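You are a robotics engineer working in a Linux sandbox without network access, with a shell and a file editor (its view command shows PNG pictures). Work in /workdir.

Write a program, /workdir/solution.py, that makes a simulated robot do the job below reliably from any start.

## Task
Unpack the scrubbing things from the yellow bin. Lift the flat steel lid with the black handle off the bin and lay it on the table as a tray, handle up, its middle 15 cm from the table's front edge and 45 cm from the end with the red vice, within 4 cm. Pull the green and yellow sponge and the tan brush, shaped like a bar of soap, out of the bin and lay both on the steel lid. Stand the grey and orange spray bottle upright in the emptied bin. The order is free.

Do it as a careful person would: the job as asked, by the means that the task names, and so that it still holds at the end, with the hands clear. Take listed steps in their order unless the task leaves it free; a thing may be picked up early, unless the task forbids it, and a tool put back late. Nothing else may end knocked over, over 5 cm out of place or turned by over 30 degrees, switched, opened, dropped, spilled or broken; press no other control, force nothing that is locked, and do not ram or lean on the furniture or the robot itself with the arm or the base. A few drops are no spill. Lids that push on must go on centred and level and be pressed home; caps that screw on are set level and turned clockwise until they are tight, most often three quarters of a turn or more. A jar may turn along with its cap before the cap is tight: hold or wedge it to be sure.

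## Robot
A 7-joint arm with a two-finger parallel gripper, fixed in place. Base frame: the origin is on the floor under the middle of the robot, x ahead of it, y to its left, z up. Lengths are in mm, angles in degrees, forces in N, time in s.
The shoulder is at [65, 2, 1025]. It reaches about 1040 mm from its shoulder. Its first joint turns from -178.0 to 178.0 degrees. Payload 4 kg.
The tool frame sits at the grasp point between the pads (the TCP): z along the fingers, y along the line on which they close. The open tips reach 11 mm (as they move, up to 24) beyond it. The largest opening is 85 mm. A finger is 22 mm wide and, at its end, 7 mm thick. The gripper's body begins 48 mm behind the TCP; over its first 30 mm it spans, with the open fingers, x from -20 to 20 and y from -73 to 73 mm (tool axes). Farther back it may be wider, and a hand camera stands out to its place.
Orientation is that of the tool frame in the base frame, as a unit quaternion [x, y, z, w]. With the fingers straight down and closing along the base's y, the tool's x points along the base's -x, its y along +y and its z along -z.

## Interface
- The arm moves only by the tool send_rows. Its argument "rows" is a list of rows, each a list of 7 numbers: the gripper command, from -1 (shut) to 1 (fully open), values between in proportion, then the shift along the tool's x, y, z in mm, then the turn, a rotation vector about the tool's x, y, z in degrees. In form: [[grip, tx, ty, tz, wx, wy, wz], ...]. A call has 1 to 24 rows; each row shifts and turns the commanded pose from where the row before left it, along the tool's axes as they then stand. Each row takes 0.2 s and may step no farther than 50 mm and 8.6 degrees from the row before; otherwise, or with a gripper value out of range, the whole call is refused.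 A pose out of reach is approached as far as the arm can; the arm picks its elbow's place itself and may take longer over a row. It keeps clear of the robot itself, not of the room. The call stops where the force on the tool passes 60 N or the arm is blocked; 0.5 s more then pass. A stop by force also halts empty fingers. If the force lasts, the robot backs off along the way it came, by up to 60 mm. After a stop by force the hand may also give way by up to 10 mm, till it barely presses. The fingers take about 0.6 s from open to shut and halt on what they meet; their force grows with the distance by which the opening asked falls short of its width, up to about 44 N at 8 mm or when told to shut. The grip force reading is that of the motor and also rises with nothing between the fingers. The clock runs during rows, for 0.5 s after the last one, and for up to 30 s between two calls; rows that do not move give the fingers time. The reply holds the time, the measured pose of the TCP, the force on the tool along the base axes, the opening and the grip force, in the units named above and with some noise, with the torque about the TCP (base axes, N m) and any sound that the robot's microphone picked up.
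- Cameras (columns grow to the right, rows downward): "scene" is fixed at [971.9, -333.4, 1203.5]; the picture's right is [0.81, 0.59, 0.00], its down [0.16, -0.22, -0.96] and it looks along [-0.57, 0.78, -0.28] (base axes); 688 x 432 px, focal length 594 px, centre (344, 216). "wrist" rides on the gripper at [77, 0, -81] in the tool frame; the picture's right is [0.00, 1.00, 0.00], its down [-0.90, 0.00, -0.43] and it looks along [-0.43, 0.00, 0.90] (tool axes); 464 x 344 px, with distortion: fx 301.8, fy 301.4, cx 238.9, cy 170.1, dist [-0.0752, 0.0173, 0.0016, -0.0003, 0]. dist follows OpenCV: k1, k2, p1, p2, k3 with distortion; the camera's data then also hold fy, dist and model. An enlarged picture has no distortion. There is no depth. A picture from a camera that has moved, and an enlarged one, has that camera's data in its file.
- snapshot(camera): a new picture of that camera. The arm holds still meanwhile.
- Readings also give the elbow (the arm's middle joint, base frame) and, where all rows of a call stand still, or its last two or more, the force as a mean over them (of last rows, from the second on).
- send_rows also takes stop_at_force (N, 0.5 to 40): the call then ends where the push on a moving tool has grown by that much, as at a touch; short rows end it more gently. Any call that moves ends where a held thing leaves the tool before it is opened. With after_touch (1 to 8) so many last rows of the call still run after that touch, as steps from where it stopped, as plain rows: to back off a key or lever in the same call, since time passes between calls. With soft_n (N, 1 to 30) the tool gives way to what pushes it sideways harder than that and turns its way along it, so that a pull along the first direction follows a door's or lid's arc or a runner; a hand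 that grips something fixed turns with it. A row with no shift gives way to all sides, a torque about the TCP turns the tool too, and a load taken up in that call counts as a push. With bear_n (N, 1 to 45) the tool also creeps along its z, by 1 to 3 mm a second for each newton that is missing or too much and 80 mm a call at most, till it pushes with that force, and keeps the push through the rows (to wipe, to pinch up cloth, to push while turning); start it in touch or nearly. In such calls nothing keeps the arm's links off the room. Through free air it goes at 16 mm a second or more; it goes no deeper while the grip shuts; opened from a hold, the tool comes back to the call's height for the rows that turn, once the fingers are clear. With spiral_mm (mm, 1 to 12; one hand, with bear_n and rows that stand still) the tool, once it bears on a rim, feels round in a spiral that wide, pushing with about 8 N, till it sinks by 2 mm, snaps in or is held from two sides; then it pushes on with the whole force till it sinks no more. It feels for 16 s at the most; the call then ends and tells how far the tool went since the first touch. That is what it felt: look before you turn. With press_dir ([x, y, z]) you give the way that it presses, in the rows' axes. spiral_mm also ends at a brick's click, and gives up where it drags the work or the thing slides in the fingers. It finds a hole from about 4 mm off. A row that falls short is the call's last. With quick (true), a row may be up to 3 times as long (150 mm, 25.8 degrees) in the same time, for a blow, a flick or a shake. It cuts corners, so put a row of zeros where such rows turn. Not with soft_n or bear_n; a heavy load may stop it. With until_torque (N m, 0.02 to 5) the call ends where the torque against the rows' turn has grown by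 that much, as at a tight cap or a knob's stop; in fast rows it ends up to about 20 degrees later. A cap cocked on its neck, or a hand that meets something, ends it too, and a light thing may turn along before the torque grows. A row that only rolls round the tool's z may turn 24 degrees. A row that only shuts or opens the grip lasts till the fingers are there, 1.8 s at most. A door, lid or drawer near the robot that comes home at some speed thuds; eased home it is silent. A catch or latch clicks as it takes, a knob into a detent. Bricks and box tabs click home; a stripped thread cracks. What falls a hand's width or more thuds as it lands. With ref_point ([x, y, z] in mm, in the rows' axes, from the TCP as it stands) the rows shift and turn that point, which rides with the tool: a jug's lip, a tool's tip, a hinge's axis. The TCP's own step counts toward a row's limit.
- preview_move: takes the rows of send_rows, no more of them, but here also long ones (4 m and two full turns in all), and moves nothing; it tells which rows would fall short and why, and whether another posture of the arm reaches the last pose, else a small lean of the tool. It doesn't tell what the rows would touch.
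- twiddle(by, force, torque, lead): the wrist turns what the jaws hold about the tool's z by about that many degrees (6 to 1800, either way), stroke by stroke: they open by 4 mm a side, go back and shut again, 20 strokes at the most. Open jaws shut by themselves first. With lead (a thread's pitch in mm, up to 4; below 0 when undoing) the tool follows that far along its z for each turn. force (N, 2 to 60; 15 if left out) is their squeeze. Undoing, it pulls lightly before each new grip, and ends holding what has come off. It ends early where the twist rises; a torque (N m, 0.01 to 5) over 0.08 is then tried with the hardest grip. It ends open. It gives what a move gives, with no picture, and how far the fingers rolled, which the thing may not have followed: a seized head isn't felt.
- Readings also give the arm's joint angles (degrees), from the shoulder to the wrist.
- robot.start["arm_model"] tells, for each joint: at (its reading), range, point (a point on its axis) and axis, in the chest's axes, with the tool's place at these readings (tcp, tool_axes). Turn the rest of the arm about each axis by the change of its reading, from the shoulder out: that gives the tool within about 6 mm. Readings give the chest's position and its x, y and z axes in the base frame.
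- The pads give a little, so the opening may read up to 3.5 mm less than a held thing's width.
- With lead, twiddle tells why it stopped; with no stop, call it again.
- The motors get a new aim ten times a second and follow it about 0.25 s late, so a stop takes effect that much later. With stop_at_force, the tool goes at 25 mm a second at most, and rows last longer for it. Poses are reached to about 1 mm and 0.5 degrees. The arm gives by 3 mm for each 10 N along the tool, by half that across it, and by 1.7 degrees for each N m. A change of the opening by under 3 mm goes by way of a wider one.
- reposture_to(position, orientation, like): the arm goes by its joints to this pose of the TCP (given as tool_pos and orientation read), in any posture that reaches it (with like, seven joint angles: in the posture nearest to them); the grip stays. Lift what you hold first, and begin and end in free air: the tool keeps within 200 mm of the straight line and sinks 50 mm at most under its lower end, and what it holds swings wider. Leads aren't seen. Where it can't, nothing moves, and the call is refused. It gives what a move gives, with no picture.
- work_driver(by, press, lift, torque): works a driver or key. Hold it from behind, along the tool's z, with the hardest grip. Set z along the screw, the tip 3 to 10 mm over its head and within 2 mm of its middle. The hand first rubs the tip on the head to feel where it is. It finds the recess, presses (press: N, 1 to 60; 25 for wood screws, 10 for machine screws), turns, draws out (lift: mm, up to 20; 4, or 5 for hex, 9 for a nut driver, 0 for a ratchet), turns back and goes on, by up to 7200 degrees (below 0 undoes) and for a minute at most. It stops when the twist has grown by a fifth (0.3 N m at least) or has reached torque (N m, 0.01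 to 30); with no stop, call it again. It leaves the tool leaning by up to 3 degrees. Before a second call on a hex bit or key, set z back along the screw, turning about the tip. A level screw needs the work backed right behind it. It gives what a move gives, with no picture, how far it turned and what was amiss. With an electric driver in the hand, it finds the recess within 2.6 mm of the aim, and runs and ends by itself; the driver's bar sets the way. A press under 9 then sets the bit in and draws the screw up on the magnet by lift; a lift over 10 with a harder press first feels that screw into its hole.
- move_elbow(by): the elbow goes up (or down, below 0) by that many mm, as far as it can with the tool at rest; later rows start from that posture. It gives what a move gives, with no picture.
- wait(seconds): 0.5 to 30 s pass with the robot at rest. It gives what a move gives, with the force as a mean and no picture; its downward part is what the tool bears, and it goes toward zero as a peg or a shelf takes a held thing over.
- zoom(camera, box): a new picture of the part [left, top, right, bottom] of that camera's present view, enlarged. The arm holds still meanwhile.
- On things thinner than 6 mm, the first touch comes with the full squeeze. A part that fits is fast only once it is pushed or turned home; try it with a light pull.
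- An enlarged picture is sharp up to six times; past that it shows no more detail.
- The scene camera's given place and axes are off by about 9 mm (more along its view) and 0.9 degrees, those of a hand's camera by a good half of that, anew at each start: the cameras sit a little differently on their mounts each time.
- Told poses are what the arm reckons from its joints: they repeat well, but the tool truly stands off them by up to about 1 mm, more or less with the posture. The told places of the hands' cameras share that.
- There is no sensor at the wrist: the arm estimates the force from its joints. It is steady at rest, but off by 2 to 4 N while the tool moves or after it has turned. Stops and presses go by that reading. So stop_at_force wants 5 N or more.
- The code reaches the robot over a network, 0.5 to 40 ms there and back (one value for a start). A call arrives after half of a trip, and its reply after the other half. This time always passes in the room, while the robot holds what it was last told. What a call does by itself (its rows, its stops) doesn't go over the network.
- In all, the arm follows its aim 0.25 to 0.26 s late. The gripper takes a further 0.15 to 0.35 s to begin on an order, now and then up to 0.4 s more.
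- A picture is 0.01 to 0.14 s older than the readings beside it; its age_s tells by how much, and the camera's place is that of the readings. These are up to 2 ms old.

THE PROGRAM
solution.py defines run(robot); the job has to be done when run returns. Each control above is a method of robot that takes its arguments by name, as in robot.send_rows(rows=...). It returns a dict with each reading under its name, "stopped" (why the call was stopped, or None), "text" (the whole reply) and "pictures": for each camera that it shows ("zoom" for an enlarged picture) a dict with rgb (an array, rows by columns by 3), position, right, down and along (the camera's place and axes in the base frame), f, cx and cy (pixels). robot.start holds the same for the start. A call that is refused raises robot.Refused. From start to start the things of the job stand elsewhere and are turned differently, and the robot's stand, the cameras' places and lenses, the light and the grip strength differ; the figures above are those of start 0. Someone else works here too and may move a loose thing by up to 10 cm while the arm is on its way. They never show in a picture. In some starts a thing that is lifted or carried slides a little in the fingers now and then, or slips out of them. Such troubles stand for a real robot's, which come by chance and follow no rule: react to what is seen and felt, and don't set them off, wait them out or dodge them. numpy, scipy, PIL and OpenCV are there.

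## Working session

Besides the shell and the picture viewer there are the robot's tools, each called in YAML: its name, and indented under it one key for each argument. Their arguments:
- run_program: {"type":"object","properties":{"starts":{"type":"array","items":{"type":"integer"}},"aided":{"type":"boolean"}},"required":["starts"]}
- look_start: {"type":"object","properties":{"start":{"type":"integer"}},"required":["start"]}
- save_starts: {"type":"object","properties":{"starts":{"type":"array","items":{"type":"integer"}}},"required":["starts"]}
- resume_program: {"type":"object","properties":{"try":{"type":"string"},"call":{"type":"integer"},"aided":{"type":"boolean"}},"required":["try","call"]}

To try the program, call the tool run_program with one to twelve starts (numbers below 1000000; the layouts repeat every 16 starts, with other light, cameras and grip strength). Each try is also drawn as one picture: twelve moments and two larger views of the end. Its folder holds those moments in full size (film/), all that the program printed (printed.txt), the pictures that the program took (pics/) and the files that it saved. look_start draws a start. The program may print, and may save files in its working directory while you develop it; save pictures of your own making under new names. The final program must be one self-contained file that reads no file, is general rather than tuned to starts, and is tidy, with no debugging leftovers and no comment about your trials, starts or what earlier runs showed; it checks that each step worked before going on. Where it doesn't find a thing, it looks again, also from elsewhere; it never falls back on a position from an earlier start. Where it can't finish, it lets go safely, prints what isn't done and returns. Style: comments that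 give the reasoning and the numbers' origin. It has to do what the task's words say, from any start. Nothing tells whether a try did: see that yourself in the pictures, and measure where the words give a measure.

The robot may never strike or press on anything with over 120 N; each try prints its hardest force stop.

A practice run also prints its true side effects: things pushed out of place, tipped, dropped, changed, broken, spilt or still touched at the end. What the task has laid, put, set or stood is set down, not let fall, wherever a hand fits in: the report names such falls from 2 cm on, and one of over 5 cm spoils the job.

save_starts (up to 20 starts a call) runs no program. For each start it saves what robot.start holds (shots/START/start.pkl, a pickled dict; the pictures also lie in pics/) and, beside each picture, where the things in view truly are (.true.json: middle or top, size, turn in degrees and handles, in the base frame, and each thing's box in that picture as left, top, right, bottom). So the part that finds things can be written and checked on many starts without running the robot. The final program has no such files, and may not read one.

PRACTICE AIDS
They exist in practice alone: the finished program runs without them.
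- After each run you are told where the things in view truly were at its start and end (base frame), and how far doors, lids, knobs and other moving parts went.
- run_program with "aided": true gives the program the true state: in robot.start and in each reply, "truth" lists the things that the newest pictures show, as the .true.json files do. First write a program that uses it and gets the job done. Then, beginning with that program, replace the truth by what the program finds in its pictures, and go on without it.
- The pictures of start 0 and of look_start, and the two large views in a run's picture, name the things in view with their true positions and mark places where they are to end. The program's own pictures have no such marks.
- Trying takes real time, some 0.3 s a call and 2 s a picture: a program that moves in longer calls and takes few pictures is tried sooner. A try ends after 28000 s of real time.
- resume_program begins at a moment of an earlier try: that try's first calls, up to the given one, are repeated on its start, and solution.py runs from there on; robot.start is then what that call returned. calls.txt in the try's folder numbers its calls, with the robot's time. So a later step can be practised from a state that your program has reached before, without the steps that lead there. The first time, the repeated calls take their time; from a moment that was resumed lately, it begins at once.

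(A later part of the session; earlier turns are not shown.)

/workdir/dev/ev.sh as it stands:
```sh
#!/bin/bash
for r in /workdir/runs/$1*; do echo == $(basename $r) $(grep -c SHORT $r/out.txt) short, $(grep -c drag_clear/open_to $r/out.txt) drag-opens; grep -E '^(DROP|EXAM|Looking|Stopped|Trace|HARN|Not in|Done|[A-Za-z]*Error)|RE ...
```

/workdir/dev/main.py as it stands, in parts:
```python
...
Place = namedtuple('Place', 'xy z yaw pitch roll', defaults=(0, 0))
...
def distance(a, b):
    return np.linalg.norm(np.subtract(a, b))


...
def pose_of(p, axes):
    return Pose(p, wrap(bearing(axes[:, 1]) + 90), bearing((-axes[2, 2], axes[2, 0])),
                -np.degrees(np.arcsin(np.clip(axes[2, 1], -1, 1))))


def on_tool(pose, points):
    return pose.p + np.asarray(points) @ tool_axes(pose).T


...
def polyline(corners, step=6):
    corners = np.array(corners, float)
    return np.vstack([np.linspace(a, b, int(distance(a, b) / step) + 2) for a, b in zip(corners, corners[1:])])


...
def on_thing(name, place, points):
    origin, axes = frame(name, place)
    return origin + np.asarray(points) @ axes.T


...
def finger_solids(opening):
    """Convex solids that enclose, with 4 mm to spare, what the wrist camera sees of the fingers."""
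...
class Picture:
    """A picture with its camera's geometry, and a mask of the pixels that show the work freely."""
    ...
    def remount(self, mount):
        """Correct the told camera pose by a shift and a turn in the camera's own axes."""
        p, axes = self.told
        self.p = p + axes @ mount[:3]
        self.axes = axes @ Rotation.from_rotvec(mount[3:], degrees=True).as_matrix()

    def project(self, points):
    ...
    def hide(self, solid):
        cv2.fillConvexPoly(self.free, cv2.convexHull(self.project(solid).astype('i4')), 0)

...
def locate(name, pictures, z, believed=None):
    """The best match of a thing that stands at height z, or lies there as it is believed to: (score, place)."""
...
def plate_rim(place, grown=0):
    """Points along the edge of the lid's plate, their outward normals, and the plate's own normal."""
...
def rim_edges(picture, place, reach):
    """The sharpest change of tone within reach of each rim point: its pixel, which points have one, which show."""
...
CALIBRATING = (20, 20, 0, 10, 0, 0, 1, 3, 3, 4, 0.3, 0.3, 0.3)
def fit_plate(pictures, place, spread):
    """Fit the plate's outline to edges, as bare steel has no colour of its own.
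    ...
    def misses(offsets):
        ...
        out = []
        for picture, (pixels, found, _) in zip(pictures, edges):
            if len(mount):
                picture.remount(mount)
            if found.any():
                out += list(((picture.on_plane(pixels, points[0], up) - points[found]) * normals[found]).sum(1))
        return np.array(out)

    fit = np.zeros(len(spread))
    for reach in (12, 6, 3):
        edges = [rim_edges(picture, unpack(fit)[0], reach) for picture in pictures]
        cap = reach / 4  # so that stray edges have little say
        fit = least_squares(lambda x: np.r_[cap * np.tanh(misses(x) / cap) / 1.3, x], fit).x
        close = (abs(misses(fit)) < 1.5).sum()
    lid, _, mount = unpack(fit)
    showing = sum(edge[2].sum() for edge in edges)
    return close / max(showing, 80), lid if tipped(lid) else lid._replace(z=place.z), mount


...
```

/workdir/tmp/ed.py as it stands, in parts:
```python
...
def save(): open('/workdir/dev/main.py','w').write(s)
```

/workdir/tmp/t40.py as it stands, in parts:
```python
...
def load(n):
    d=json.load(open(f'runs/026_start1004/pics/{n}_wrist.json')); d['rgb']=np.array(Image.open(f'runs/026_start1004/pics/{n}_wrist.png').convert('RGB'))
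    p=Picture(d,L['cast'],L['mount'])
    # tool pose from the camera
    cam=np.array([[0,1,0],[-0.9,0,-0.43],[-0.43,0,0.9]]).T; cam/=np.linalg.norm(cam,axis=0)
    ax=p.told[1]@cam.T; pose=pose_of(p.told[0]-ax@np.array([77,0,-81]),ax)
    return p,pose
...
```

run_program:
  starts: [400,401,402,403,404,405,406,407,408,409,410,411]
  aided: true

```text
start 400: the program ran to its end; ended at 362 s after 155 calls; force stops 0; side effects: none; picture: runs/029_start400/film.png
truly, at the start (base frame, mm): bath lid middle [469.0, 413.0, 901.0], turned -56.0 degrees; sponge middle [503.0, 363.0, 780.0]; parts brush middle [447.0, 446.0, 781.0], turned -56.0 degrees; degreaser spray middle [779.0, 207.0, 872.0], turned 163.0 degrees
truly, at the end (base frame, mm): bath lid middle [225.0, 687.0, 776.0], turned 135.0 degrees; sponge middle [306.0, 641.0, 782.0]; parts brush middle [188.0, 648.0, 783.0], turned -45.0 degrees; degreaser spray middle [489.0, 407.0, 876.0], turned -146.0 degrees; degreaser spray trigger middle [515.0, 424.0, 944.0], turned to -0.0 degrees (shut 0.0, open 20.0); parts bin middle [478.0, 400.0, 822.0], turned 34.0 degrees
truly, parts that move: degreaser spray trigger turns from 0 (shut) to 20 (open) degrees: -0 at the start, -0 to -0 on the way, -0 at the end; hollow-ended pulley turns from 0 (shut) to 360 (open) degrees: 0 at the start, 0 to 0 on the way, 0 at the end; pinion turns from 0 (shut) to 360 (open) degrees: -0 at the start, -0 to -0 on the way, -0 at the end; motor bell turns from 0 (shut) to 360 (open) degrees: 0.1 at the start, 0.1 to 0.1 on the way, 0.1 at the end; large flanged pulley turns from 0 (shut) to 360 (open) degrees: 0 at the start, 0 to 0 on the way, 0 at the end; vice jaw slides from 0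 (shut) to 80 (open) mm: 0 at the start, 0 to 0 on the way, 0 at the end; tester power key slides from 0 (shut) to 2 (open) mm: -0 at the start, -0 to -0 on the way, -0 at the end; pinion turns from 0 (shut) to 360 (open) degrees: -0 at the start, -0 to -0 on the way, -0 at the end
Done: the lid is on the table with the brush and the sponge on it, and the bottle stands in the bin.
GOAL [225.4 687.2] true [226. 693.]

start 401: the program ran to its end; ended at 364 s after 158 calls; force stops 0; side effects: none; picture: runs/029_start401/film.png
truly, at the start (base frame, mm): bath lid middle [318.0, 466.0, 901.0], turned -137.0 degrees; table front strip top [445.0, 304.0, 760.0], turned -45.0 degrees; sponge middle [274.0, 426.0, 780.0]; degreaser spray middle [562.0, 306.0, 872.0], turned 11.0 degrees; degreaser spray trigger middle [532.0, 300.0, 940.0], turned to -0.0 degrees (shut 0.0, open 20.0); parts bin middle [307.0, 456.0, 822.0], turned -47.0 degrees
truly, at the end (base frame, mm): bath lid middle [156.0, 623.0, 776.0], turned -45.0 degrees; table front strip top [445.0, 304.0, 760.0], turned -45.0 degrees; sponge middle [73.0, 669.0, 782.0]; parts brush middle [191.0, 661.0, 783.0], turned -45.0 degrees; degreaser spray middle [301.0, 449.0, 876.0], turned 43.0 degrees; degreaser spray trigger middle [278.0, 428.0, 944.0], turned to -0.0 degrees (shut 0.0, open 20.0); parts bin middle [307.0, 456.0, 822.0], turned -47.0 degrees
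truly, parts that move: degreaser spray trigger turns from 0 (shut) to 20 (open) degrees: -0 at the start, -0 to -0 on the way, -0 at the end; motor bell turns from 0 (shut) to 360 (open) degrees: 0.1 at the start, 0.1 to 0.1 on the way, 0.1 at the end; brass gear turns from 0 (shut) to 360 (open) degrees: 0 at the start, 0 to 0 on the way, 0 at the end; large flanged pulley turns from 0 (shut) to 360 (open) degrees: 0 at the start, 0 to 0 on the way, 0 at the end; hollow-ended pulley turns from 0 (shut) to 360 (open) degrees: 0 at the start, 0 to 0 on the way, 0 at the end; pinion turns from 0 (shut) to 360 (open) degrees: -0 at the start, -0 to -0 on the way, -0 at the end; vice jaw slides from 0 (shut) to 80 (open) mm: 0 at the start, 0 to 0 on the way, 0 at the end; small flanged pulley turns from 0 (shut) to 360 (open) degrees: -0 at the start, -0 to -0 on the way, -0 at the end
Done: the lid is on the table with the brush and the sponge on it, and the bottle stands in the bin.
GOAL [159.9 619.4] true [155. 622.]

start 402: the program ran to its end; ended at 359 s after 149 calls; force stops 0; side effects: none; picture: runs/029_start402/film.png
truly, at the start (base frame, mm): bath lid middle [459.0, 362.0, 901.0], turned -139.0 degrees; sponge middle [414.0, 322.0, 780.0]; degreaser spray middle [596.0, 273.0, 872.0], turned -175.0 degrees; degreaser spray trigger middle [627.0, 276.0, 940.0], turned to -0.0 degrees (shut 0.0, open 20.0); parts bin middle [447.0, 352.0, 822.0], turned -49.0 degrees
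truly, at the end (base frame, mm): bath lid middle [192.0, 657.0, 776.0], turned -45.0 degrees; sponge middle [111.0, 704.0, 782.0]; parts brush middle [227.0, 695.0, 783.0], turned -45.0 degrees; degreaser spray middle [454.0, 357.0, 876.0], turned -138.0 degrees; degreaser spray trigger middle [476.0, 377.0, 944.0], turned to -0.0 degrees (shut 0.0, open 20.0); parts bin middle [447.0, 352.0, 822.0], turned -49.0 degrees
truly, parts that move: degreaser spray trigger turns from 0 (shut) to 20 (open) degrees: -0 at the start, -0 to -0 on the way, -0 at the end; hollow-ended pulley turns from 0 (shut) to 360 (open) degrees: 0 at the start, 0 to 0 on the way, 0 at the end; pinion turns from 0 (shut) to 360 (open) degrees: -0 at the start, -0 to -0 on the way, -0 at the end; pinion turns from 0 (shut) to 360 (open) degrees: -0 at the start, -0 to -0 on the way, -0 at the end; pinion turns from 0 (shut) to 360 (open) degrees: -0 at the start, -0 to -0 on the way, -0 at the end; pinion turns from 0 (shut) to 360 (open) degrees: -0 at the start, -0 to -0 on the way, -0 at the end; brass gear turns from 0 (shut) to 360 (open) degrees: 0 at the start, 0 to 0 on the way, 0 at the end; motor bell turns from 0 (shut) to 360 (open) degrees: 0.1 at the start, 0.1 to 0.1 on the way, 0.1 at the end
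Done: the lid is on the table with the brush and the sponge on it, and the bottle stands in the bin.
GOAL [192.1 656.5] true [191. 658.]

start 403: the program ran to its end; ended at 375 s after 155 calls; force stops 0; side effects: none; picture: runs/029_start403/film.png
truly, at the start (base frame, mm): bath lid middle [535.0, 384.0, 901.0], turned 137.0 degrees; table front strip top [516.0, 304.0, 760.0], turned -45.0 degrees; sponge middle [491.0, 425.0, 780.0]; parts brush middle [564.0, 357.0, 781.0], turned 137.0 degrees; degreaser spray middle [751.0, 57.0, 872.0], turned -135.0 degrees; degreaser spray trigger middle [773.0, 79.0, 940.0], turned to -0.0 degrees (shut 0.0, open 20.0)
truly, at the end (base frame, mm): bath lid middle [228.0, 620.0, 776.0], turned 135.0 degrees; table front strip top [516.0, 304.0, 760.0], turned -45.0 degrees; sponge middle [275.0, 541.0, 782.0]; parts brush middle [264.0, 658.0, 783.0], turned -45.0 degrees; degreaser spray middle [530.0, 403.0, 876.0], turned -132.0 degrees; motor bin top [524.0, 394.0, 764.0], turned -133.0 degrees; degreaser spray trigger middle [551.0, 426.0, 944.0], turned to -0.0 degrees (shut 0.0, open 20.0); parts bin middle [524.0, 394.0, 822.0], turned -133.0 degrees; brushed motor middle [569.0, 526.0, 779.0], turned 136.0 degrees; phase wire middle [521.0, 564.0, 767.0]; phase wire middle [518.0, 568.0, 766.0]; phase wire middle [514.0, 571.0, 765.0]; brushless motor middle [546.0, 592.0, 775.0], turned -138.0 degrees; motor bell middle [534.0, 605.0, 774.0], turned to 0.1 degrees (shut 0.0, open 360.0); six-pin plug middle [570.0, 587.0, 764.0], turned 16.0 degrees
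truly, parts that move: degreaser spray trigger turns from 0 (shut) to 20 (open) degrees: -0 at the start, -0 to -0 on the way, -0 at the end; hollow-ended pulley turns from 0 (shut) to 360 (open) degrees: 0 at the start, 0 to 0 on the way, 0 at the end; pinion turns from 0 (shut) to 360 (open) degrees: -0 at the start, -0 to -0 on the way, -0 at the end; pinion turns from 0 (shut) to 360 (open) degrees: -0 at the start, -0 to -0 on the way, -0 at the end; pinion turns from 0 (shut) to 360 (open) degrees: -0 at the start, -0 to -0 on the way, -0 at the end; brass gear turns from 0 (shut) to 360 (open) degrees: 0 at the start, 0 to 0 on the way, 0 at the end; motor bell turns from 0 (shut) to 360 (open) degrees: 0.1 at the start, 0.1 to 0.1 on the way, 0.1 at the end; pinion turns from 0 (shut) to 360 (open) degrees: -0 at the start, -0 to -0 on the way, -0 at the end
Done: the lid is on the table with the brush and the sponge on it, and the bottle stands in the bin.
GOAL [226.3 621. ] true [226. 622.]

start 404: the program ran to its end; ended at 5277 s after 1883 calls; force stops 0; side effects: motor bin tipped; motor bin was pushed out of place; picture: runs/029_start404/film.png
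truly, at the start (base frame, mm): bath lid middle [512.0, 428.0, 901.0], turned -124.0 degrees; table front strip top [551.0, 340.0, 760.0], turned -45.0 degrees; sponge middle [479.0, 378.0, 780.0]; degreaser spray middle [711.0, 265.0, 872.0], turned -146.0 degrees; degreaser spray trigger middle [736.0, 282.0, 940.0], turned to -0.0 degrees (shut 0.0, open 20.0); parts bin middle [504.0, 415.0, 822.0], turned -34.0 degrees
truly, at the end (base frame, mm): bath lid middle [259.0, 663.0, 776.0], turned -45.0 degrees; table front strip top [551.0, 340.0, 760.0], turned -45.0 degrees; parts brush middle [520.0, 448.0, 777.0], turned -124.0 degrees; degreaser spray middle [711.0, 265.0, 872.0], turned -146.0 degrees; motor bin top [309.0, 382.0, 832.0], turned -145.0 degrees; parts bin middle [357.0, 416.0, 833.0], turned -145.0 degrees; rubber stamp middle [382.0, 778.0, 794.0], turned -45.0 degrees
truly, parts that move: degreaser spray trigger turns from 0 (shut) to 20 (open) degrees: -0 at the start, -0 to -0 on the way, -0 at the end; hollow-ended pulley turns from 0 (shut) to 360 (open) degrees: 0 at the start, 0 to 0 on the way, 0 at the end; brass gear turns from 0 (shut) to 360 (open) degrees: 0 at the start, 0 to 0 on the way, 0 at the end; motor bell turns from 0 (shut) to 360 (open) degrees: 0.1 at the start, 0.1 to 0.1 on the way, 0.1 at the end; large flanged pulley turns from 0 (shut) to 360 (open) degrees: 0 at the start, 0 to 0 on the way, 0 at the end; vice jaw slides from 0 (shut) to 80 (open) mm: 0 at the start, 0 to 0 on the way, 0 at the end; pinion turns from 0 (shut) to 360 (open) degrees: -0 at the start, -0 to -0 on the way, -0 at the end; pinion turns from 0 (shut) to 360 (open) degrees: -0 at the start, -0 to -0 on the way, -0 at the end
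 bin is not to be seen.
Looking again: the bin is not to be seen.
Looking again: the bin is not to be seen.
Not in place, or not seen to be: brush, sponge, bottle.
GOAL [257.4 664.7] true [261. 658.]

start 405: the program ran to its end; ended at 384 s after 157 calls; force stops 0; side effects: none; picture: runs/029_start405/film.png
truly, at the start (base frame, mm): bath lid middle [486.0, 358.0, 901.0], turned -41.0 degrees; sponge middle [531.0, 318.0, 780.0]; parts brush middle [456.0, 384.0, 781.0], turned -41.0 degrees; degreaser spray middle [799.0, 93.0, 872.0], turned 172.0 degrees; parts bin middle [498.0, 348.0, 822.0], turned 49.0 degrees
truly, at the end (base frame, mm): bath lid middle [262.0, 654.0, 776.0], turned -45.0 degrees; sponge middle [276.0, 583.0, 782.0]; parts brush middle [307.0, 681.0, 783.0], turned -46.0 degrees; degreaser spray middle [505.0, 344.0, 876.0], turned 139.0 degrees; motor bin top [498.0, 348.0, 764.0], turned 49.0 degrees; degreaser spray trigger middle [529.0, 323.0, 944.0], turned to -0.0 degrees (shut 0.0, open 20.0); parts bin middle [498.0, 348.0, 822.0], turned 49.0 degrees
truly, parts that move: hollow-ended pulley turns from 0 (shut) to 360 (open) degrees: 0 at the start, 0 to 0 on the way, 0 at the end; degreaser spray trigger turns from 0 (shut) to 20 (open) degrees: -0 at the start, -0 to -0 on the way, -0 at the end; pinion turns from 0 (shut) to 360 (open) degrees: -0 at the start, -0 to -0 on the way, -0 at the end; motor bell turns from 0 (shut) to 360 (open) degrees: 0.1 at the start, 0.1 to 0.1 on the way, 0.1 at the end; large flanged pulley turns from 0 (shut) to 360 (open) degrees: 0 at the start, 0 to 0 on the way, 0 at the end; vice jaw slides from 0 (shut) to 80 (open) mm: 0 at the start, 0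 to 0 on the way, 0 at the end; brass gear turns from 0 (shut) to 360 (open) degrees: 0 at the start, 0 to 0 on the way, 0 at the end; tester power key slides from 0 (shut) to 2 (open) mm: -0 at the start, -0 to -0 on the way, -0 at the end
Done: the lid is on the table with the brush and the sponge on it, and the bottle stands in the bin.
GOAL [262.2 653.6] true [261. 658.]

start 406: the program ran to its end; ended at 360 s after 152 calls; force stops 0; side effects: none; picture: runs/029_start406/film.png
truly, at the start (base frame, mm): bath lid middle [334.0, 475.0, 901.0], turned -126.0 degrees; table front strip top [481.0, 340.0, 760.0], turned -45.0 degrees; degreaser spray middle [805.0, 131.0, 872.0], turned -162.0 degrees; parts bin middle [325.0, 463.0, 822.0], turned -36.0 degrees; hollow-ended pulley middle [629.0, 486.0, 790.0], turned to 0.0 degrees (shut 0.0, open 360.0); five-way motor plug middle [620.0, 457.0, 764.0], turned 32.0 degrees; motor lead middle [644.0, 440.0, 766.0]; pinion middle [688.0, 435.0, 790.0], turned to -0.0 degrees (shut 0.0, open 360.0); ferrite-lead round stepper motor middle [630.0, 487.0, 770.0], turned -46.0 degrees; brushed motor middle [533.0, 561.0, 779.0], turned 136.0 degrees; brass-pinion round stepper motor middle [686.0, 435.0, 771.0], turned -101.0 degrees; motor lead middle [647.0, 514.0, 771.0]; pinion middle [559.0, 587.0, 779.0], turned to -0.0 degrees (shut 0.0, open 360.0); phase wire middle [486.0, 600.0, 767.0]; phase wire middle [482.0, 603.0, 766.0]; phase wire middle [479.0, 606.0, 765.0]
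truly, at the end (base frame, mm): bath lid middle [184.0, 663.0, 776.0], turned -44.0 degrees; table front strip top [481.0, 340.0, 760.0], turned -45.0 degrees; sponge middle [102.0, 709.0, 782.0]; parts brush middle [149.0, 625.0, 783.0], turned -44.0 degrees; degreaser spray middle [330.0, 469.0, 876.0], turned -126.0 degrees; degreaser spray trigger middle [348.0, 494.0, 944.0], turned to -0.0 degrees (shut 0.0, open 20.0); parts bin middle [325.0, 463.0, 822.0], turned -36.0 degrees
truly, parts that move: hollow-ended pulley turns from 0 (shut) to 360 (open) degrees: 0 at the start, 0 to 0 on the way, 0 at the end; pinion turns from 0 (shut) to 360 (open) degrees: -0 at the start, -0 to -0 on the way, -0 at the end; pinion turns from 0 (shut) to 360 (open) degrees: -0 at the start, -0 to -0 on the way, -0 at the end; pinion turns from 0 (shut) to 360 (open) degrees: -0 at the start, -0 to -0 on the way, -0 at the end; motor bell turns from 0 (shut) to 360 (open) degrees: 0.1 at the start, 0.1 to 0.1 on the way, 0.1 at the end; brass gear turns from 0 (shut) to 360 (open) degrees: 0 at the start, 0 to 0 on the way, 0 at the end; large flanged pulley turns from 0 (shut) to 360 (open) degrees: 0 at the start, 0 to 0 on the way, 0 at the end; vice jaw slides from 0 (shut) to 80 (open) mm: 0 at the start, 0 to 0 on the way, 0 at the end
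Done: the lid is on the table with the brush and the sponge on it, and the bottle stands in the bin.
GOAL [191.1 655.8] true [191. 658.]

start 407: the program ran to its end; ended at 363 s after 156 calls; force stops 0; side effects: none; picture: runs/029_start407/film.png
truly, at the start (base frame, mm): bath lid middle [365.0, 314.0, 901.0], turned 32.0 degrees; table front strip top [445.0, 304.0, 760.0], turned -45.0 degrees; sponge middle [416.0, 346.0, 780.0]; parts brush middle [331.0, 293.0, 781.0], turned 32.0 degrees; degreaser spray middle [628.0, 100.0, 872.0], turned 108.0 degrees; degreaser spray trigger middle [638.0, 71.0, 940.0], turned to -0.0 degrees (shut 0.0, open 20.0)
truly, at the end (base frame, mm): bath lid middle [155.0, 620.0, 776.0], turned 135.0 degrees; sponge middle [169.0, 550.0, 782.0]; parts brush middle [190.0, 657.0, 783.0], turned -44.0 degrees; degreaser spray middle [383.0, 315.0, 876.0], turned 122.0 degrees; motor bin top [378.0, 322.0, 764.0], turned 122.0 degrees; degreaser spray trigger middle [399.0, 289.0, 944.0], turned to -0.0 degrees (shut 0.0, open 20.0); parts bin middle [378.0, 322.0, 822.0], turned 122.0 degrees
truly, parts that move: degreaser spray trigger turns from 0 (shut) to 20 (open) degrees: -0 at the start, -0 to -0 on the way, -0 at the end; hollow-ended pulley turns from 0 (shut) to 360 (open) degrees: 0 at the start, 0 to 0 on the way, 0 at the end; pinion turns from 0 (shut) to 360 (open) degrees: -0 at the start, -0 to -0 on the way, -0 at the end; motor bell turns from 0 (shut) to 360 (open) degrees: 0.1 at the start, 0.1 to 0.1 on the way, 0.1 at the end; large flanged pulley turns from 0 (shut) to 360 (open) degrees: 0 at the start, 0 to 0 on the way, 0 at the end; vice jaw slides from 0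 (shut) to 80 (open) mm: 0 at the start, 0 to 0 on the way, 0 at the end; vice screw bar turns from 0 (shut) to 200 (open) degrees: 0 at the start, 0 to 0 on the way, 0 at the end; parts scale tare button slides from 0 (shut) to 2 (open) mm: -0 at the start, -0 to -0 on the way, -0 at the end
Done: the lid is on the table with the brush and the sponge on it, and the bottle stands in the bin.
GOAL [154.5 620.1] true [155. 622.]

start 408: the program ran to its end; ended at 483 s after 195 calls; force stops 0; side effects: none; picture: runs/029_start408/film.png
truly, at the start (base frame, mm): bath lid middle [509.0, 270.0, 901.0], turned -34.0 degrees; sponge middle [558.0, 236.0, 780.0]; parts brush middle [476.0, 292.0, 781.0], turned -34.0 degrees; degreaser spray middle [814.0, 70.0, 872.0], turned 161.0 degrees
truly, at the end (base frame, mm): bath lid middle [225.0, 621.0, 776.0], turned -45.0 degrees; table front strip top [516.0, 304.0, 760.0], turned -45.0 degrees; sponge middle [270.0, 541.0, 782.0]; parts brush middle [261.0, 656.0, 783.0], turned -44.0 degrees; degreaser spray middle [529.0, 258.0, 876.0], turned 146.0 degrees; degreaser spray trigger middle [555.0, 241.0, 944.0], turned to -0.0 degrees (shut 0.0, open 20.0); parts bin middle [521.0, 261.0, 822.0], turned 56.0 degrees
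truly, parts that move: degreaser spray trigger turns from 0 (shut) to 20 (open) degrees: -0 at the start, -0 to -0 on the way, -0 at the end; pinion turns from 0 (shut) to 360 (open) degrees: -0 at the start, -0 to -0 on the way, -0 at the end; hollow-ended pulley turns from 0 (shut) to 360 (open) degrees: 0 at the start, 0 to 0 on the way, 0 at the end; pinion turns from 0 (shut) to 360 (open) degrees: -0 at the start, -0 to -0 on the way, -0 at the end; pinion turns from 0 (shut) to 360 (open) degrees: -0 at the start, -0 to -0 on the way, -0 at the end; pinion turns from 0 (shut) to 360 (open) degrees: -0 at the start, -0 to -0 on the way, -0 at the end; motor bell turns from 0 (shut) to 360 (open) degrees: 0.1 at the start, 0.1 to 0.1 on the way, 0.1 at the end; large flanged pulley turns from 0 (shut) to 360 (open) degrees: 0 at the start, 0 to 0 on the way, 0 at the end
Looking again: the lid left the fingers.
Done: the lid is on the table with the brush and the sponge on it, and the bottle stands in the bin.
GOAL [224.2 619.6] true [226. 622.]

start 409: the program ran to its end; ended at 370 s after 155 calls; force stops 0; side effects: none; picture: runs/029_start409/film.png
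truly, at the start (base frame, mm): bath lid middle [393.0, 340.0, 901.0], turned -39.0 degrees; sponge middle [440.0, 302.0, 780.0]; parts brush middle [362.0, 365.0, 781.0], turned -39.0 degrees; degreaser spray middle [611.0, 59.0, 872.0], turned 143.0 degrees; parts bin middle [405.0, 330.0, 822.0], turned 51.0 degrees
truly, at the end (base frame, mm): bath lid middle [156.0, 617.0, 776.0], turned -44.0 degrees; sponge middle [74.0, 663.0, 782.0]; parts brush middle [192.0, 656.0, 783.0], turned -43.0 degrees; degreaser spray middle [414.0, 327.0, 876.0], turned 141.0 degrees; degreaser spray trigger middle [438.0, 308.0, 944.0], turned to -0.0 degrees (shut 0.0, open 20.0); parts bin middle [405.0, 330.0, 822.0], turned 51.0 degrees
truly, parts that move: degreaser spray trigger turns from 0 (shut) to 20 (open) degrees: -0 at the start, -0 to -0 on the way, -0 at the end; hollow-ended pulley turns from 0 (shut) to 360 (open) degrees: 0 at the start, 0 to 0 on the way, 0 at the end; pinion turns from 0 (shut) to 360 (open) degrees: -0 at the start, -0 to -0 on the way, -0 at the end; pinion turns from 0 (shut) to 360 (open) degrees: -0 at the start, -0 to -0 on the way, -0 at the end; pinion turns from 0 (shut) to 360 (open) degrees: -0 at the start, -0 to -0 on the way, -0 at the end; motor bell turns from 0 (shut) to 360 (open) degrees: 0.1 at the start, 0.1 to 0.1 on the way, 0.1 at the end; brass gear turns from 0 (shut) to 360 (open) degrees: 0 at the start, 0 to 0 on the way, 0 at the end; large flanged pulley turns from 0 (shut) to 360 (open) degrees: 0 at the start, 0 to 0 on the way, 0 at the end
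Done: the lid is on the table with the brush and the sponge on it, and the bottle stands in the bin.
GOAL [155.2 617.5] true [155. 622.]

start 410: the program ran to its end; ended at 363 s after 154 calls; force stops 0; side effects: none; picture: runs/029_start410/film.png
truly, at the start (base frame, mm): bath lid middle [369.0, 404.0, 901.0], turned -19.0 degrees; sponge middle [426.0, 384.0, 780.0]; parts brush middle [331.0, 417.0, 781.0], turned -19.0 degrees; degreaser spray middle [627.0, 230.0, 872.0], turned -141.0 degrees
truly, at the end (base frame, mm): bath lid middle [156.0, 688.0, 776.0], turned -45.0 degrees; sponge middle [237.0, 644.0, 782.0]; parts brush middle [119.0, 651.0, 783.0], turned -46.0 degrees; degreaser spray middle [388.0, 408.0, 876.0], turned -110.0 degrees; degreaser spray trigger middle [399.0, 437.0, 944.0], turned to -0.0 degrees (shut 0.0, open 20.0); parts bin middle [383.0, 399.0, 822.0], turned 71.0 degrees
truly, parts that move: degreaser spray trigger turns from 0 (shut) to 20 (open) degrees: -0 at the start, -0 to -0 on the way, -0 at the end; hollow-ended pulley turns from 0 (shut) to 360 (open) degrees: 0 at the start, 0 to 0 on the way, 0 at the end; pinion turns from 0 (shut) to 360 (open) degrees: -0 at the start, -0 to -0 on the way, -0 at the end; motor bell turns from 0 (shut) to 360 (open) degrees: 0.1 at the start, 0.1 to 0.1 on the way, 0.1 at the end; brass gear turns from 0 (shut) to 360 (open) degrees: 0 at the start, 0 to 0 on the way, 0 at the end; large flanged pulley turns from 0 (shut) to 360 (open) degrees: 0 at the start, 0 to 0 on the way, 0 at the end; vice jaw slides from 0 (shut) to 80 (open) mm: 0 at the start, 0 to 0 on the way, 0 at the end; vice screw bar turns from 0 (shut) to 200 (open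) degrees: 0 at the start, 0 to 0 on the way, 0 at the end
Done: the lid is on the table with the brush and the sponge on it, and the bottle stands in the bin.
GOAL [151.3 690.6] true [156. 693.]

start 411: the program ran to its end; ended at 314 s after 122 calls; force stops 0; side effects: none; picture: runs/029_start411/film.png
truly, at the start (base frame, mm): bath lid middle [434.0, 280.0, 901.0], turned 142.0 degrees; sponge middle [386.0, 317.0, 780.0]; parts brush middle [466.0, 256.0, 781.0], turned 142.0 degrees; degreaser spray middle [663.0, 159.0, 872.0], turned -53.0 degrees; parts bin middle [422.0, 289.0, 822.0], turned -128.0 degrees; degreaser spray trigger middle [645.0, 184.0, 940.0], turned to -0.0 degrees (shut 0.0, open 20.0)
truly, at the end (base frame, mm): bath lid middle [434.0, 280.0, 901.0], turned 142.0 degrees; sponge middle [386.0, 317.0, 780.0]; parts brush middle [466.0, 256.0, 781.0], turned 142.0 degrees; degreaser spray middle [663.0, 159.0, 872.0], turned -53.0 degrees; degreaser spray trigger middle [645.0, 184.0, 940.0], turned to -0.0 degrees (shut 0.0, open 20.0); parts bin middle [422.0, 289.0, 822.0], turned -128.0 degrees; motor lead middle [573.0, 440.0, 766.0]; five-way motor plug middle [550.0, 457.0, 764.0], turned 32.0 degrees
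truly, parts that move: degreaser spray trigger turns from 0 (shut) to 20 (open) degrees: -0 at the start, -0 to -0 on the way, -0 at the end; pinion turns from 0 (shut) to 360 (open) degrees: -0 at the start, -0 to -0 on the way, -0 at the end; hollow-ended pulley turns from 0 (shut) to 360 (open) degrees: 0 at the start, 0 to 0 on the way, 0 at the end; pinion turns from 0 (shut) to 360 (open) degrees: -0 at the start, -0 to -0 on the way, -0 at the end; pinion turns from 0 (shut) to 360 (open) degrees: -0 at the start, -0 to -0 on the way, -0 at the end; pinion turns from 0 (shut) to 360 (open) degrees: -0 at the start, -0 to -0 on the way, -0 at the end; motor bell turns from 0 (shut) to 360 (open) degrees: 0.1 at the start, 0.1 to 0.1 on the way, 0.1 at the end; large flanged pulley turns from 0 (shut) to 360 (open) degrees: 0 at the start, 0 to 0 on the way, 0 at the end
Looking again: the lid is no longer where it was seen.
Looking again: the lid is no longer where it was seen.
Not in place, or not seen to be: lid, brush, sponge, bottle.
GOAL [131.2 649. ] true None
```

```bash
cd /workdir; cp dev/main.py solution.py; dev/ev.sh 029 8 | cut -c1-120; echo; grep -n -E "truth parts bin" runs/029_start404/out.txt | head -3; awk '/truth parts bin/{exit} {print}' runs/029_start404/out.txt | tail -42 | cut -c1-200
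```

```text
== 029_start400 0 short, 0 drag-opens
  REFUSED it found no way there; nothing moved
Done
== 029_start401 2 short, 0 drag-opens
  REFUSED it found no way there; nothing moved
Done
== 029_start402 0 short, 0 drag-opens
Done
== 029_start403 0 short, 0 drag-opens
  REFUSED it found no way there; nothing moved
Done
== 029_start404 0 short, 0 drag-opens
  REFUSED it found no way there; nothing moved
  > there was no room to set the brush down.
  REFUSED it found no way there; nothing moved
  E0 bin False true (357, 416, 833, -145.0, 89)
  REFUSED it found no way there; nothing moved
  E1 bin False true (357, 416, 833, -145.0, 89)
  > the bin is not to be seen.
  REFUSED it found no way there; nothing moved
== 029_start405 0 short, 0 drag-opens
  REFUSED it found no way there; nothing moved
Done
== 029_start406 1 short, 0 drag-opens
  REFUSED it found no way there; nothing moved
Done
== 029_start407 0 short, 0 drag-opens
  REFUSED it found no way there; nothing moved
Done
== 029_start408 0 short, 0 drag-opens
  REFUSED it found no way there; nothing moved
  E0 lid (225 619 z760 y136 p0 r0) true (227, 619, 776, -45.0, 0)
Done
== 029_start409 0 short, 0 drag-opens
  REFUSED it found no way there; nothing moved
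Done
== 029_start410 0 short, 0 drag-opens
  REFUSED it found no way there; nothing moved
Done
== 029_start411 0 short, 0 drag-opens
  > the lid is no longer where it was seen.
Not in place, or not seen to be: lid, brush, sponge, bottle.

106:      truth parts bin [504.0, 415.0, 822.0] -> [424.0, 481.0, 822.0] -5.0 0 rel [  48.  -64. -126.]
111:      truth parts bin [424.0, 481.0, 822.0] -> [264.0, 554.0, 879.0] 8.0 33 rel [ 46. -77. -14.]
113:      truth parts bin [264.0, 554.0, 879.0] -> [261.0, 552.0, 878.0] 6.0 33 rel [ 43. -79. -15.]
      truth bath lid [512.0, 427.0, 946.0] -> [334.0, 594.0, 944.0] -69.0 1 rel [ -1.  -1. -16.]
  #45 t=115.3 carry/deliver/travel [256.9, 664.6, 891.7] F [1.8, 0.7, 1.5] w 7.6 24.0 [72 64 -5 28  4 88 61] E1211  
      truth bath lid [334.0, 594.0, 944.0] -> [257.0, 664.0, 873.0] -45.0 1 rel [  0.  -1. -19.]
  #46 t=120.9 carry/deliver/set_down/feel [257.0, 665.2, 793.8] F [1.4, -1.0, -1.1] w 7.6 23.6 [72 68 -5 37  5 75 60] E1183 stopped in row 24: the force on the tool changed by as much as was asked; th
      truth bath lid [257.0, 664.0, 873.0] -> [257.0, 664.0, 776.0] -45.0 0 rel [  0.  -1. -18.]
  #47 t=122.0 carry/deliver/set_down/feel [257.0, 665.2, 793.7] F [-0.1, -0.3, -0.7] w 7.6 23.9 [72 68 -5 37  5 75 60] E1183 stopped in row 3: the force on the tool changed by as much as was asked; th
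  #48 t=123.5 open_to [257.0, 665.2, 793.8] F [-0.6, -0.2, -1.4] w 34.0 0.0 [72 68 -5 37  5 75 60] E1183  
  #49 t=126.5  [248.3, 637.3, 965.8] F [-1.2, -0.7, -1.6] w 34.0 0.1 [72 57 -6 30  5 93 60] E1257  
  #50 t=128.7 find/look/unwind/travel [231.9, 579.9, 1099.3] F [-1.3, 1.4, -2.2] w 34.0 0.1 [ 72  47  -7  26   5 107  60] E1314  
  #51 REPOSTURE t=132.1 [243.4, 618.5, 1129.1] [ 81  35  18  46 -12  82   6] E1369 
  #52 t=134.2 find/look/open_to [243.8, 618.5, 1128.8] F [-3.5, -0.4, -0.4] w 85.3 0.2 [ 81  35  18  46 -12  82   6] E1369  
  #53 pic 17 find/look
    locate lid 885 0.29 (517 692 z885 y66 p0 r0) true ([257.0, 664.0, 776.0], -45.0)
    locate lid 760 0.99 (259 666 z760 y135 p0 r0) true ([257.0, 664.0, 776.0], -45.0)
  #54 t=142.5 find/find/look/travel [361.8, 284.6, 1074.3] F [-5.6, 0.3, 0.8] w 85.3 0.0 [ 66 -14  18 134  34  11 -33] E1434  
  #55 pic 18 find/find/look
  #56 t=145.2 find/find/look/travel [478.7, 395.6, 1128.8] F [-5.8, -0.1, -2.0] w 85.3 0.2 [ 65  25  38  66 -19  76  13] E1403  
  #57 pic 19 find/find/look
    locate bin 760 0.68 (505 415 z760 y235 p0 r0) true ([504.0, 415.0, 822.0], -34.0)
  #58 t=147.5 find/look/travel [470.2, 383.5, 1129.2] F [-4.7, -0.3, 0.0] w 85.3 0.0 [ 66  23  38  69 -18  75  12] E1411  
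  #59 pic 20 find/look
    locate brush 762 0.77 (537 461 z762 y55 p0 r0) true ([535.0, 461.0, 781.0], -124.0)
    locate sponge 762 0.96 (481 379 z762 y146 p0 r0) true ([479.0, 378.0, 780.0], None)
  #60 t=152.8 take/approach/travel [538.4, 463.5, 947.8] F [-3.8, 0.5, -0.1] w 85.3 0.1 [ 55  47  29  57 -26  70  26] E1308  
  #61 t=154.3 take/open_to [538.4, 463.6, 948.8] F [-4.4, 0.7, -1.8] w 52.5 0.0 [ 55  47  29  57 -26  70  26] E1307  
  #62 pic 21 take/still_there
    still 0.68 [0. 0. 0.] 0.0
  #63 t=159.7 take/feel [539.1, 464.5, 843.3] F [1.0, -1.2, 1.4] w 52.5 0.1 [ 56  53  27  66 -30  56  30] E1277  
  #64 t=160.8 take/feel [539.3, 465.0, 830.5] F [0.0, 0.4, -0.6] w 52.5 0.0 [ 56  54  27  67 -30  55  30] E1272  
  #65 pic 22 take/still_there
    still 0.40 [-1. -0.  0.] 0.0
  #66 t=163.2 take/feel [538.7, 465.5, 793.5] F [-0.8, 0.1, -0.3] w 52.5 0.1 [ 55  56  25  69 -31  50  32] E1256  
  #67 t=165.2 take/open_to [538.8, 465.5, 793.6] F [-0.7, 0.5, -1.1] w 35.9 23.6 [ 55  56  25  69 -31  50  32] E1257  
  #68 t=166.3 take/open_to [538.8, 465.5, 793.6] F [-0.6, 0.4, -1.1] w 35.9 23.2 [ 55  56  25  69 -31  50  32] E1257  
  #69 t=168.2 carry [531.9, 456.5, 838.4] F [-0.7, -0.3, -1.3] w 35.9 24.0 [ 56  52  27  70 -30  54  31] E1282  
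      truth parts brush [534.0, 461.0, 781.0] -> [528.0, 452.0, 826.0] -124.0 0 rel [ -4.  -4. -12.]
  #70 t=171.0 carry [532.8, 456.1, 948.7] F [-1.7, -1.1, -0.9] w 35.9 24.2 [ 56  45  28  61 -26  68  27] E1317  
      truth parts brush [528.0, 452.0, 826.0] -> [538.0, 466.0, 900.0] -124.0 60 rel [  5.  10. -49.]
  #71 t=175.9 carry/deliver/travel [376.0, 545.0, 948.1] F [2.2, -0.1, -0.5] w 35.9 23.6 [ 66  42  20  65 -22  68  50] E1334  
      truth bath lid [257.0, 664.0, 776.0] -> [250.0, 669.0, 776.0] -45.0 0 rel [-126.  124. -172.]
      truth sponge [479.0, 378.0, 780.0] -> [421.0, 436.0, 780.0] None None rel [  45. -109. -168.]
      truth parts brush [538.0, 466.0, 900.0] -> [374.0, 556.0, 900.0] -84.0 59 rel [ -2.  11. -48.]
```

```bash
cd /workdir; grep -E "locate lid|calibrate|still|Looking|edge" runs/029_start411/out.txt | cut -c1-170 | head -30
```

```text
    locate lid 885 0.83 (439 271 z885 y143 p0 r0) true ([434.0, 280.0, 901.0], 142.0)
    locate lid 760 0.09 (192 18 z760 y96 p0 r0) true ([434.0, 280.0, 901.0], 142.0)
    calibrate 0.60 Place(xy=array([435.4, 270.7]), z=885, yaw=np.float64(142.62632063689355), pitch=np.float64(0.0), roll=np.float64(0.0)) [ 0.37  0.41  5.85 -0.01  0.15 
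    front edge (np.float64(995.7021408081055), Place(xy=array([360.9, 196.7]), z=760, yaw=np.float64(44.79640122156667), pitch=0, roll=0))
    front edge (np.float64(642.670467376709), Place(xy=array([369.3, 205.3]), z=760, yaw=np.float64(45.54640122156667), pitch=0, roll=0))
    end edge (np.float64(411.5953140258789), np.float64(-106.0))
    locate lid 885 0.98 (436 271 z885 y143 p0 r0) true ([434.0, 280.0, 901.0], 142.0)
    locate lid 760 0.14 (309 202 z760 y146 p0 r0) true ([434.0, 280.0, 901.0], 142.0)
  #38 pic 15 take/still_there
    still 0.00 [-4.4  7.6  0. ] 4.1
Looking again: the lid is no longer where it was seen.
    locate lid 885 0.96 (436 270 z885 y143 p0 r0) true ([434.0, 280.0, 901.0], 142.0)
    locate lid 760 0.13 (310 205 z760 y142 p0 r0) true ([434.0, 280.0, 901.0], 142.0)
  #49 pic 17 take/still_there
    still 0.00 [8.  4.8 0. ] 5.5
Looking again: the lid is no longer where it was seen.
    locate lid 885 0.97 (436 270 z885 y143 p0 r0) true ([434.0, 280.0, 901.0], 142.0)
    locate lid 760 0.12 (418 289 z760 y143 p0 r0) true ([434.0, 280.0, 901.0], 142.0)
  #60 pic 19 take/still_there
    still 0.00 [8.  4.8 0. ] 5.5
Looking again: the lid is no longer where it was seen.
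    locate lid 885 0.98 (436 270 z885 y143 p0 r0) true ([434.0, 280.0, 901.0], 142.0)
    locate lid 760 0.12 (289 207 z760 y149 p0 r0) true ([434.0, 280.0, 901.0], 142.0)
  #71 pic 21 take/still_there
    still 0.00 [-12.1   4.8   0. ] 8.2
Looking again: the lid is no longer where it was seen.
    locate lid 885 0.98 (436 270 z885 y143 p0 r0) true ([434.0, 280.0, 901.0], 142.0)
    locate lid 760 0.09 (421 283 z760 y144 p0 r0) true ([434.0, 280.0, 901.0], 142.0)
  #82 pic 23 take/still_there
    still 0.00 [3.6 8.4 0. ] 6.8
```

```bash
cd /workdir; grep -h calibrate runs/02[03579]*/out.txt | awk '{print $2}' | sort | tr '\n' ' '; echo; grep -h calibrate runs/02[03579]*/out.txt | sed 's/.*) \[/[/' ; cat > tmp/t42.py <<'EOF'
import sys, pickle, numpy as np, cv2
sys.path.insert(0,'dev')
from main import *
from PIL import Image
L=pickle.load(open('runs/029_start411/log.pkl','rb'))
ims=[]
for e in L['log'][5:10]+[L['log'][15]]:
    print(e['name'],e['who'])
    p=Picture(e['pic'],L['cast'])
    true=Place(np.array([434.,280]),885,142.)
    im=p.raw.copy()
    for u in p.project(plate_rim(true)[0]): cv2.circle(im,tuple(int(v) for v in u),1,(255,0,0),-1)
    for u in p.project(on_thing('lid',true,polyline([(-36,0,30),(36,0,30)]))): cv2.circle(im,tuple(int(v) for v in u),1,(255,0,0),-1)
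    ims.append(im)
Image.fromarray(np.vstack([np.hstack(ims[:3]),np.hstack(ims[3:])])).save('tmp/a.png')
EOF
python3 tmp/t42.py
```

```text
0.60 0.75 0.78 0.78 0.80 0.80 0.82 0.82 0.82 0.82 0.83 0.84 0.85 0.86 0.86 0.86 0.87 0.88 0.88 0.88 0.89 0.89 0.89 0.89 0.89 0.89 0.90 0.92 0.92 0.92 0.92 0.94 0.94 
[ 1.48  4.78 -3.76 -0.13  0.19 -0.05]
[ 0.61  3.09 10.53 -0.36  0.24 -0.08]
[ 3.91  1.54 -2.54 -0.47  0.2   0.07]
[ 1.09 -3.34  1.45 -0.25 -0.29  0.09]
[ 1.49  0.85  3.99 -0.35  0.51 -0.06]
[ 0.74 -2.53 -5.52 -0.48  0.26  0.03]
[-2.13  1.78  0.19  0.24  0.44 -0.15]
[ 1.67  2.78 -7.01 -0.32  0.14  0.05]
[ 1.11 -0.38 10.54  0.04  0.14  0.03]
[ 0.8  -1.47  3.56 -0.19 -0.22  0.1 ]
[-0.36 -0.    2.1  -0.27 -0.05 -0.01]
[-2.8  -1.3   0.49 -0.15  0.48  0.09]
[-0.04  2.76  7.59 -0.81 -0.03 -0.29]
[-1.53 -4.08 14.28 -0.07 -0.02  0.06]
[ 1.51  1.37 11.83 -0.19  0.12 -0.16]
[ 1.82 -2.58 -1.23  0.09 -0.07 -0.03]
[ 2.73  0.09 -1.99 -0.2  -0.19  0.08]
[ 2.32 -2.03  0.64 -0.34  0.01  0.19]
[ 1.37 -3.3  -1.11 -0.24  0.16  0.18]
[ 2.2   3.7  14.12 -0.4   0.11 -0.02]
[-1.92 -0.76 -9.55 -0.32  0.17  0.02]
[ 0.17 -4.61  5.65 -0.    0.24 -0.16]
[-1.75 -4.67 12.08  0.11 -0.1  -0.08]
[ 0.   -2.86 -3.94  0.08 -0.37 -0.03]
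[ 3.96  0.57 -6.31 -0.5   0.07 -0.09]
[-0.11  0.03  5.28 -0.13 -0.31 -0.2 ]
[-1.64 -2.12 -0.36 -0.46 -0.24 -0.17]
[ 1.43 -5.76  5.64  0.2   0.3  -0.02]
[-1.61 -3.4   1.14  0.16 -0.03 -0.02]
[ 0.11  1.69 -4.76 -0.54  0.07 -0.04]
[ 0.38 -0.8   1.72 -0.28  0.1   0.02]
[-1.07 -2.44  0.32 -0.38  0.25 -0.04]
[ 0.37  0.41  5.85 -0.01  0.15 -0.04]
5 find_lid/look
6 find_lid/look
7 find_lid/look
8 find_lid/look
9 find_lid/look
15 take/still_there
```

View /workdir/tmp/a.png

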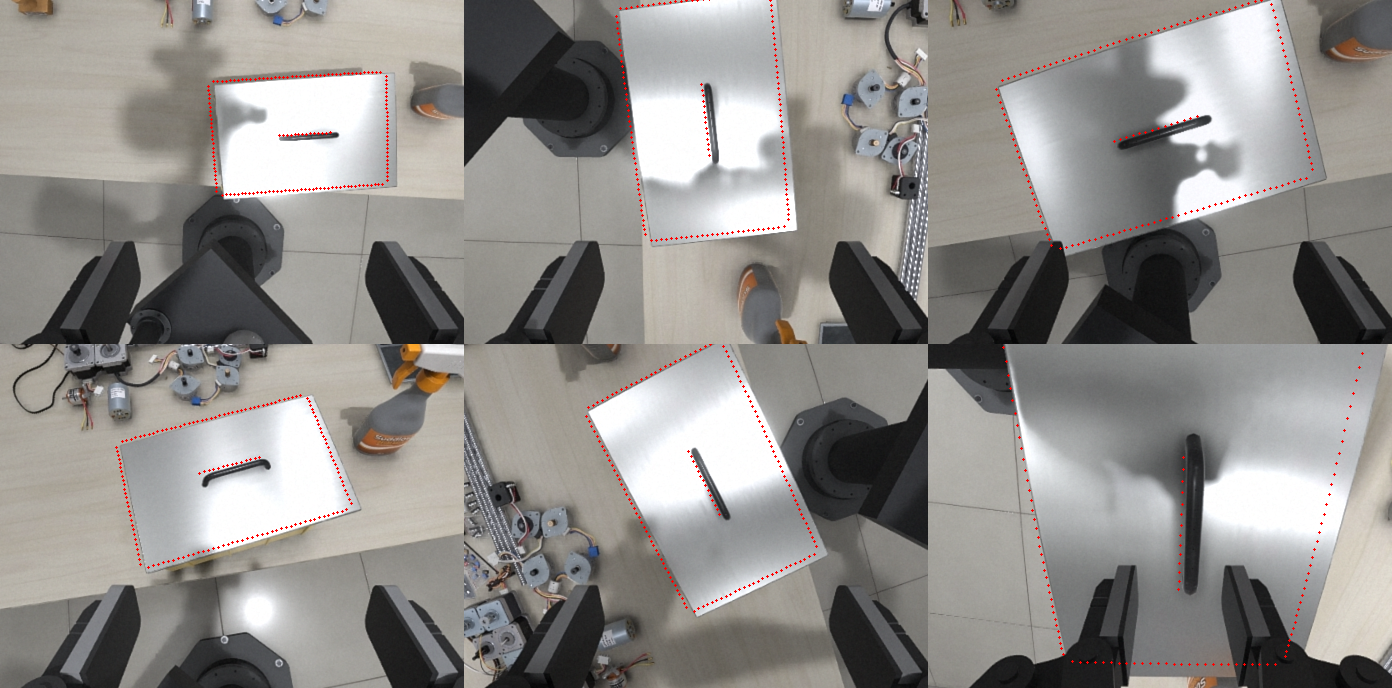

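```bash
cd /workdir; python3 - <<'EOF'
s = open('dev/main.py').read()
def rep(a, b):
    global s
    assert s.count(a) == 1, (s.count(a), a)
    s = s.replace(a, b)
rep("""    fit = np.zeros(len(spread))
    for reach in (12, 6, 3):
""", """    fit = np.zeros(len(spread))
    if spread is CALIBRATING:  # till the mount is known, each picture shows the plate at a place of its own
        own = [locate('lid', [picture], place.z, place)[1] or place for picture in pictures]
        edges = [rim_edges(picture, place._replace(xy=lid.xy), 6) for picture, lid in zip(pictures, own)]
        fit = least_squares(lambda x: np.r_[misses(x) / 1.3, x], fit, loss='soft_l1').x
    for reach in (12, 6, 3):
""")
open('dev/main.py','w').write(s)
EOF
cat > tmp/t43.py <<'EOF'
import sys, glob, pickle, time, numpy as np
sys.path.insert(0,'dev')
import importlib
M=importlib.import_module(sys.argv[1]); globals().update(vars(M))
extra=float(sys.argv[2]); rng=np.random.default_rng(1); res=[]
for f in sorted(glob.glob('runs/02[03579]*/log.pkl'))[::int(sys.argv[3])]:
    L=pickle.load(open(f,'rb'))
    es=[e for e in L['log'] if 'find_lid' in e['who']][-5:]
    if len(es)<5: continue
    t=es[-1]['truth']['bath lid']
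    err=extra*rng.normal(size=6)*(2.5,2.5,5,.35,.35,.3)
    ps=[]
    for e in es:
        p=Picture(e['pic'],L['cast'],err); p.told=(p.p,p.axes); p.remount(np.zeros(6))
        st=e['last']; pose=pose_of(np.array(st['tool_pos']),Rotation.from_quat(st['orientation']).as_matrix())
        for s in finger_solids(85): p.hide(on_tool(pose,s))
        ps.append(p)
    s0,lid=locate('lid',ps[:1],885)
    t0=time.time(); s,pl,m=fit_plate(ps[1:],lid,CALIBRATING)
    res.append((s0,s,distance(pl.xy,t['centre'][:2])))
    if s<0.74 or s0<0.65 or res[-1][2]>2.5 or '411' in f: print(f[5:-8],'first %.2f'%s0,'%.2f'%s,'err %.1f'%res[-1][2],np.round(m,2),np.round(m+err,2),'%.1fs'%(time.time()-t0),flush=True)
r=np.array(res); print(sys.argv[1:],len(r),'first min %.2f support min %.2f  err median %.1f max %.1f'%(r[:,0].min(),r[:,1].min(),np.median(r[:,2]),r[:,2].max()))
EOF
(python3 tmp/t43.py main 0 1; python3 tmp/t43.py main 1.5 1) > tmp/o1.txt 2>&1 & python3 tmp/t43.py main_029 1.5 1 > tmp/o2.txt 2>&1; wait; cat tmp/o1.txt; echo; cat tmp/o2.txt
```

```text
025_start210 first 0.96 0.78 err 2.8 [-2.9  -1.19  0.25 -0.13  0.49  0.08] [-2.9  -1.19  0.25 -0.13  0.49  0.08] 7.4s
029_start411 first 0.83 0.86 err 1.1 [-5.88 -3.    5.78 -0.02 -0.07 -0.12] [-5.88 -3.    5.78 -0.02 -0.07 -0.12] 5.5s
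['main', '0', '1'] 33 first min 0.83 support min 0.75  err median 0.8 max 2.8
025_start210 first 0.78 0.77 err 2.8 [-4.78 -2.94 10.8  -0.12  0.02  0.04] [-3.9  -0.09 -1.57  0.02  0.66 -0.09] 8.9s
029_start411 first 0.73 0.85 err 1.0 [-10.21   5.3    5.57   0.55  -0.57  -0.18] [-6.6  -4.87  5.88 -0.3   0.01 -0.1 ] 9.1s
['main', '1.5', '1'] 33 first min 0.73 support min 0.75  err median 1.0 max 2.8

020_start110 first 0.99 0.66 err 6.4 [ 1.72  3.27  1.4  -0.02 -0.1   0.06] [-1.05  2.66 -2.22  0.29 -0.07 -0.07] 0.9s
023_start201 first 0.95 0.59 err 7.3 [-1.47  2.81 -2.38 -0.47 -0.29  0.  ] [ 6.48 -1.36 -5.21  0.6   0.05  0.3 ] 1.7s
025_start210 first 0.78 0.78 err 2.8 [-4.92 -2.91 10.52 -0.11  0.04  0.05] [-4.04 -0.07 -1.84  0.02  0.68 -0.09] 0.8s
025_start221 first 0.93 0.73 err 9.9 [-3.83  1.09 -4.41 -0.46  0.35 -0.35] [-4.31  3.6   4.73 -0.25 -0.11 -1.03] 0.9s
025_start225 first 0.85 0.60 err 4.1 [ 1.26e+00  2.43e+00  1.07e+01 -3.50e-01  4.80e-01  1.00e-02] [ 1.39  2.48  5.34 -0.1  -0.06  0.31] 0.7s
027_start1004 first 0.89 0.52 err 13.5 [-3.26 -2.55  6.   -0.56 -0.33 -0.03] [  2.45  -8.27 -12.5   -0.23   1.    -0.48] 1.4s
029_start401 first 0.93 0.66 err 5.7 [ 1.85 -1.08  9.89  0.31  0.17  0.02] [ 0.33 -0.04  8.57 -0.13  0.   -0.41] 0.9s
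029_start411 first 0.73 0.54 err 13.4 [-3.31 -1.63  8.75  0.27  0.1  -0.  ] [  0.29 -11.8    9.06  -0.58   0.68   0.07] 2.1s
['main_029', '1.5', '1'] 33 first min 0.73 support min 0.52  err median 1.3 max 13.5
```

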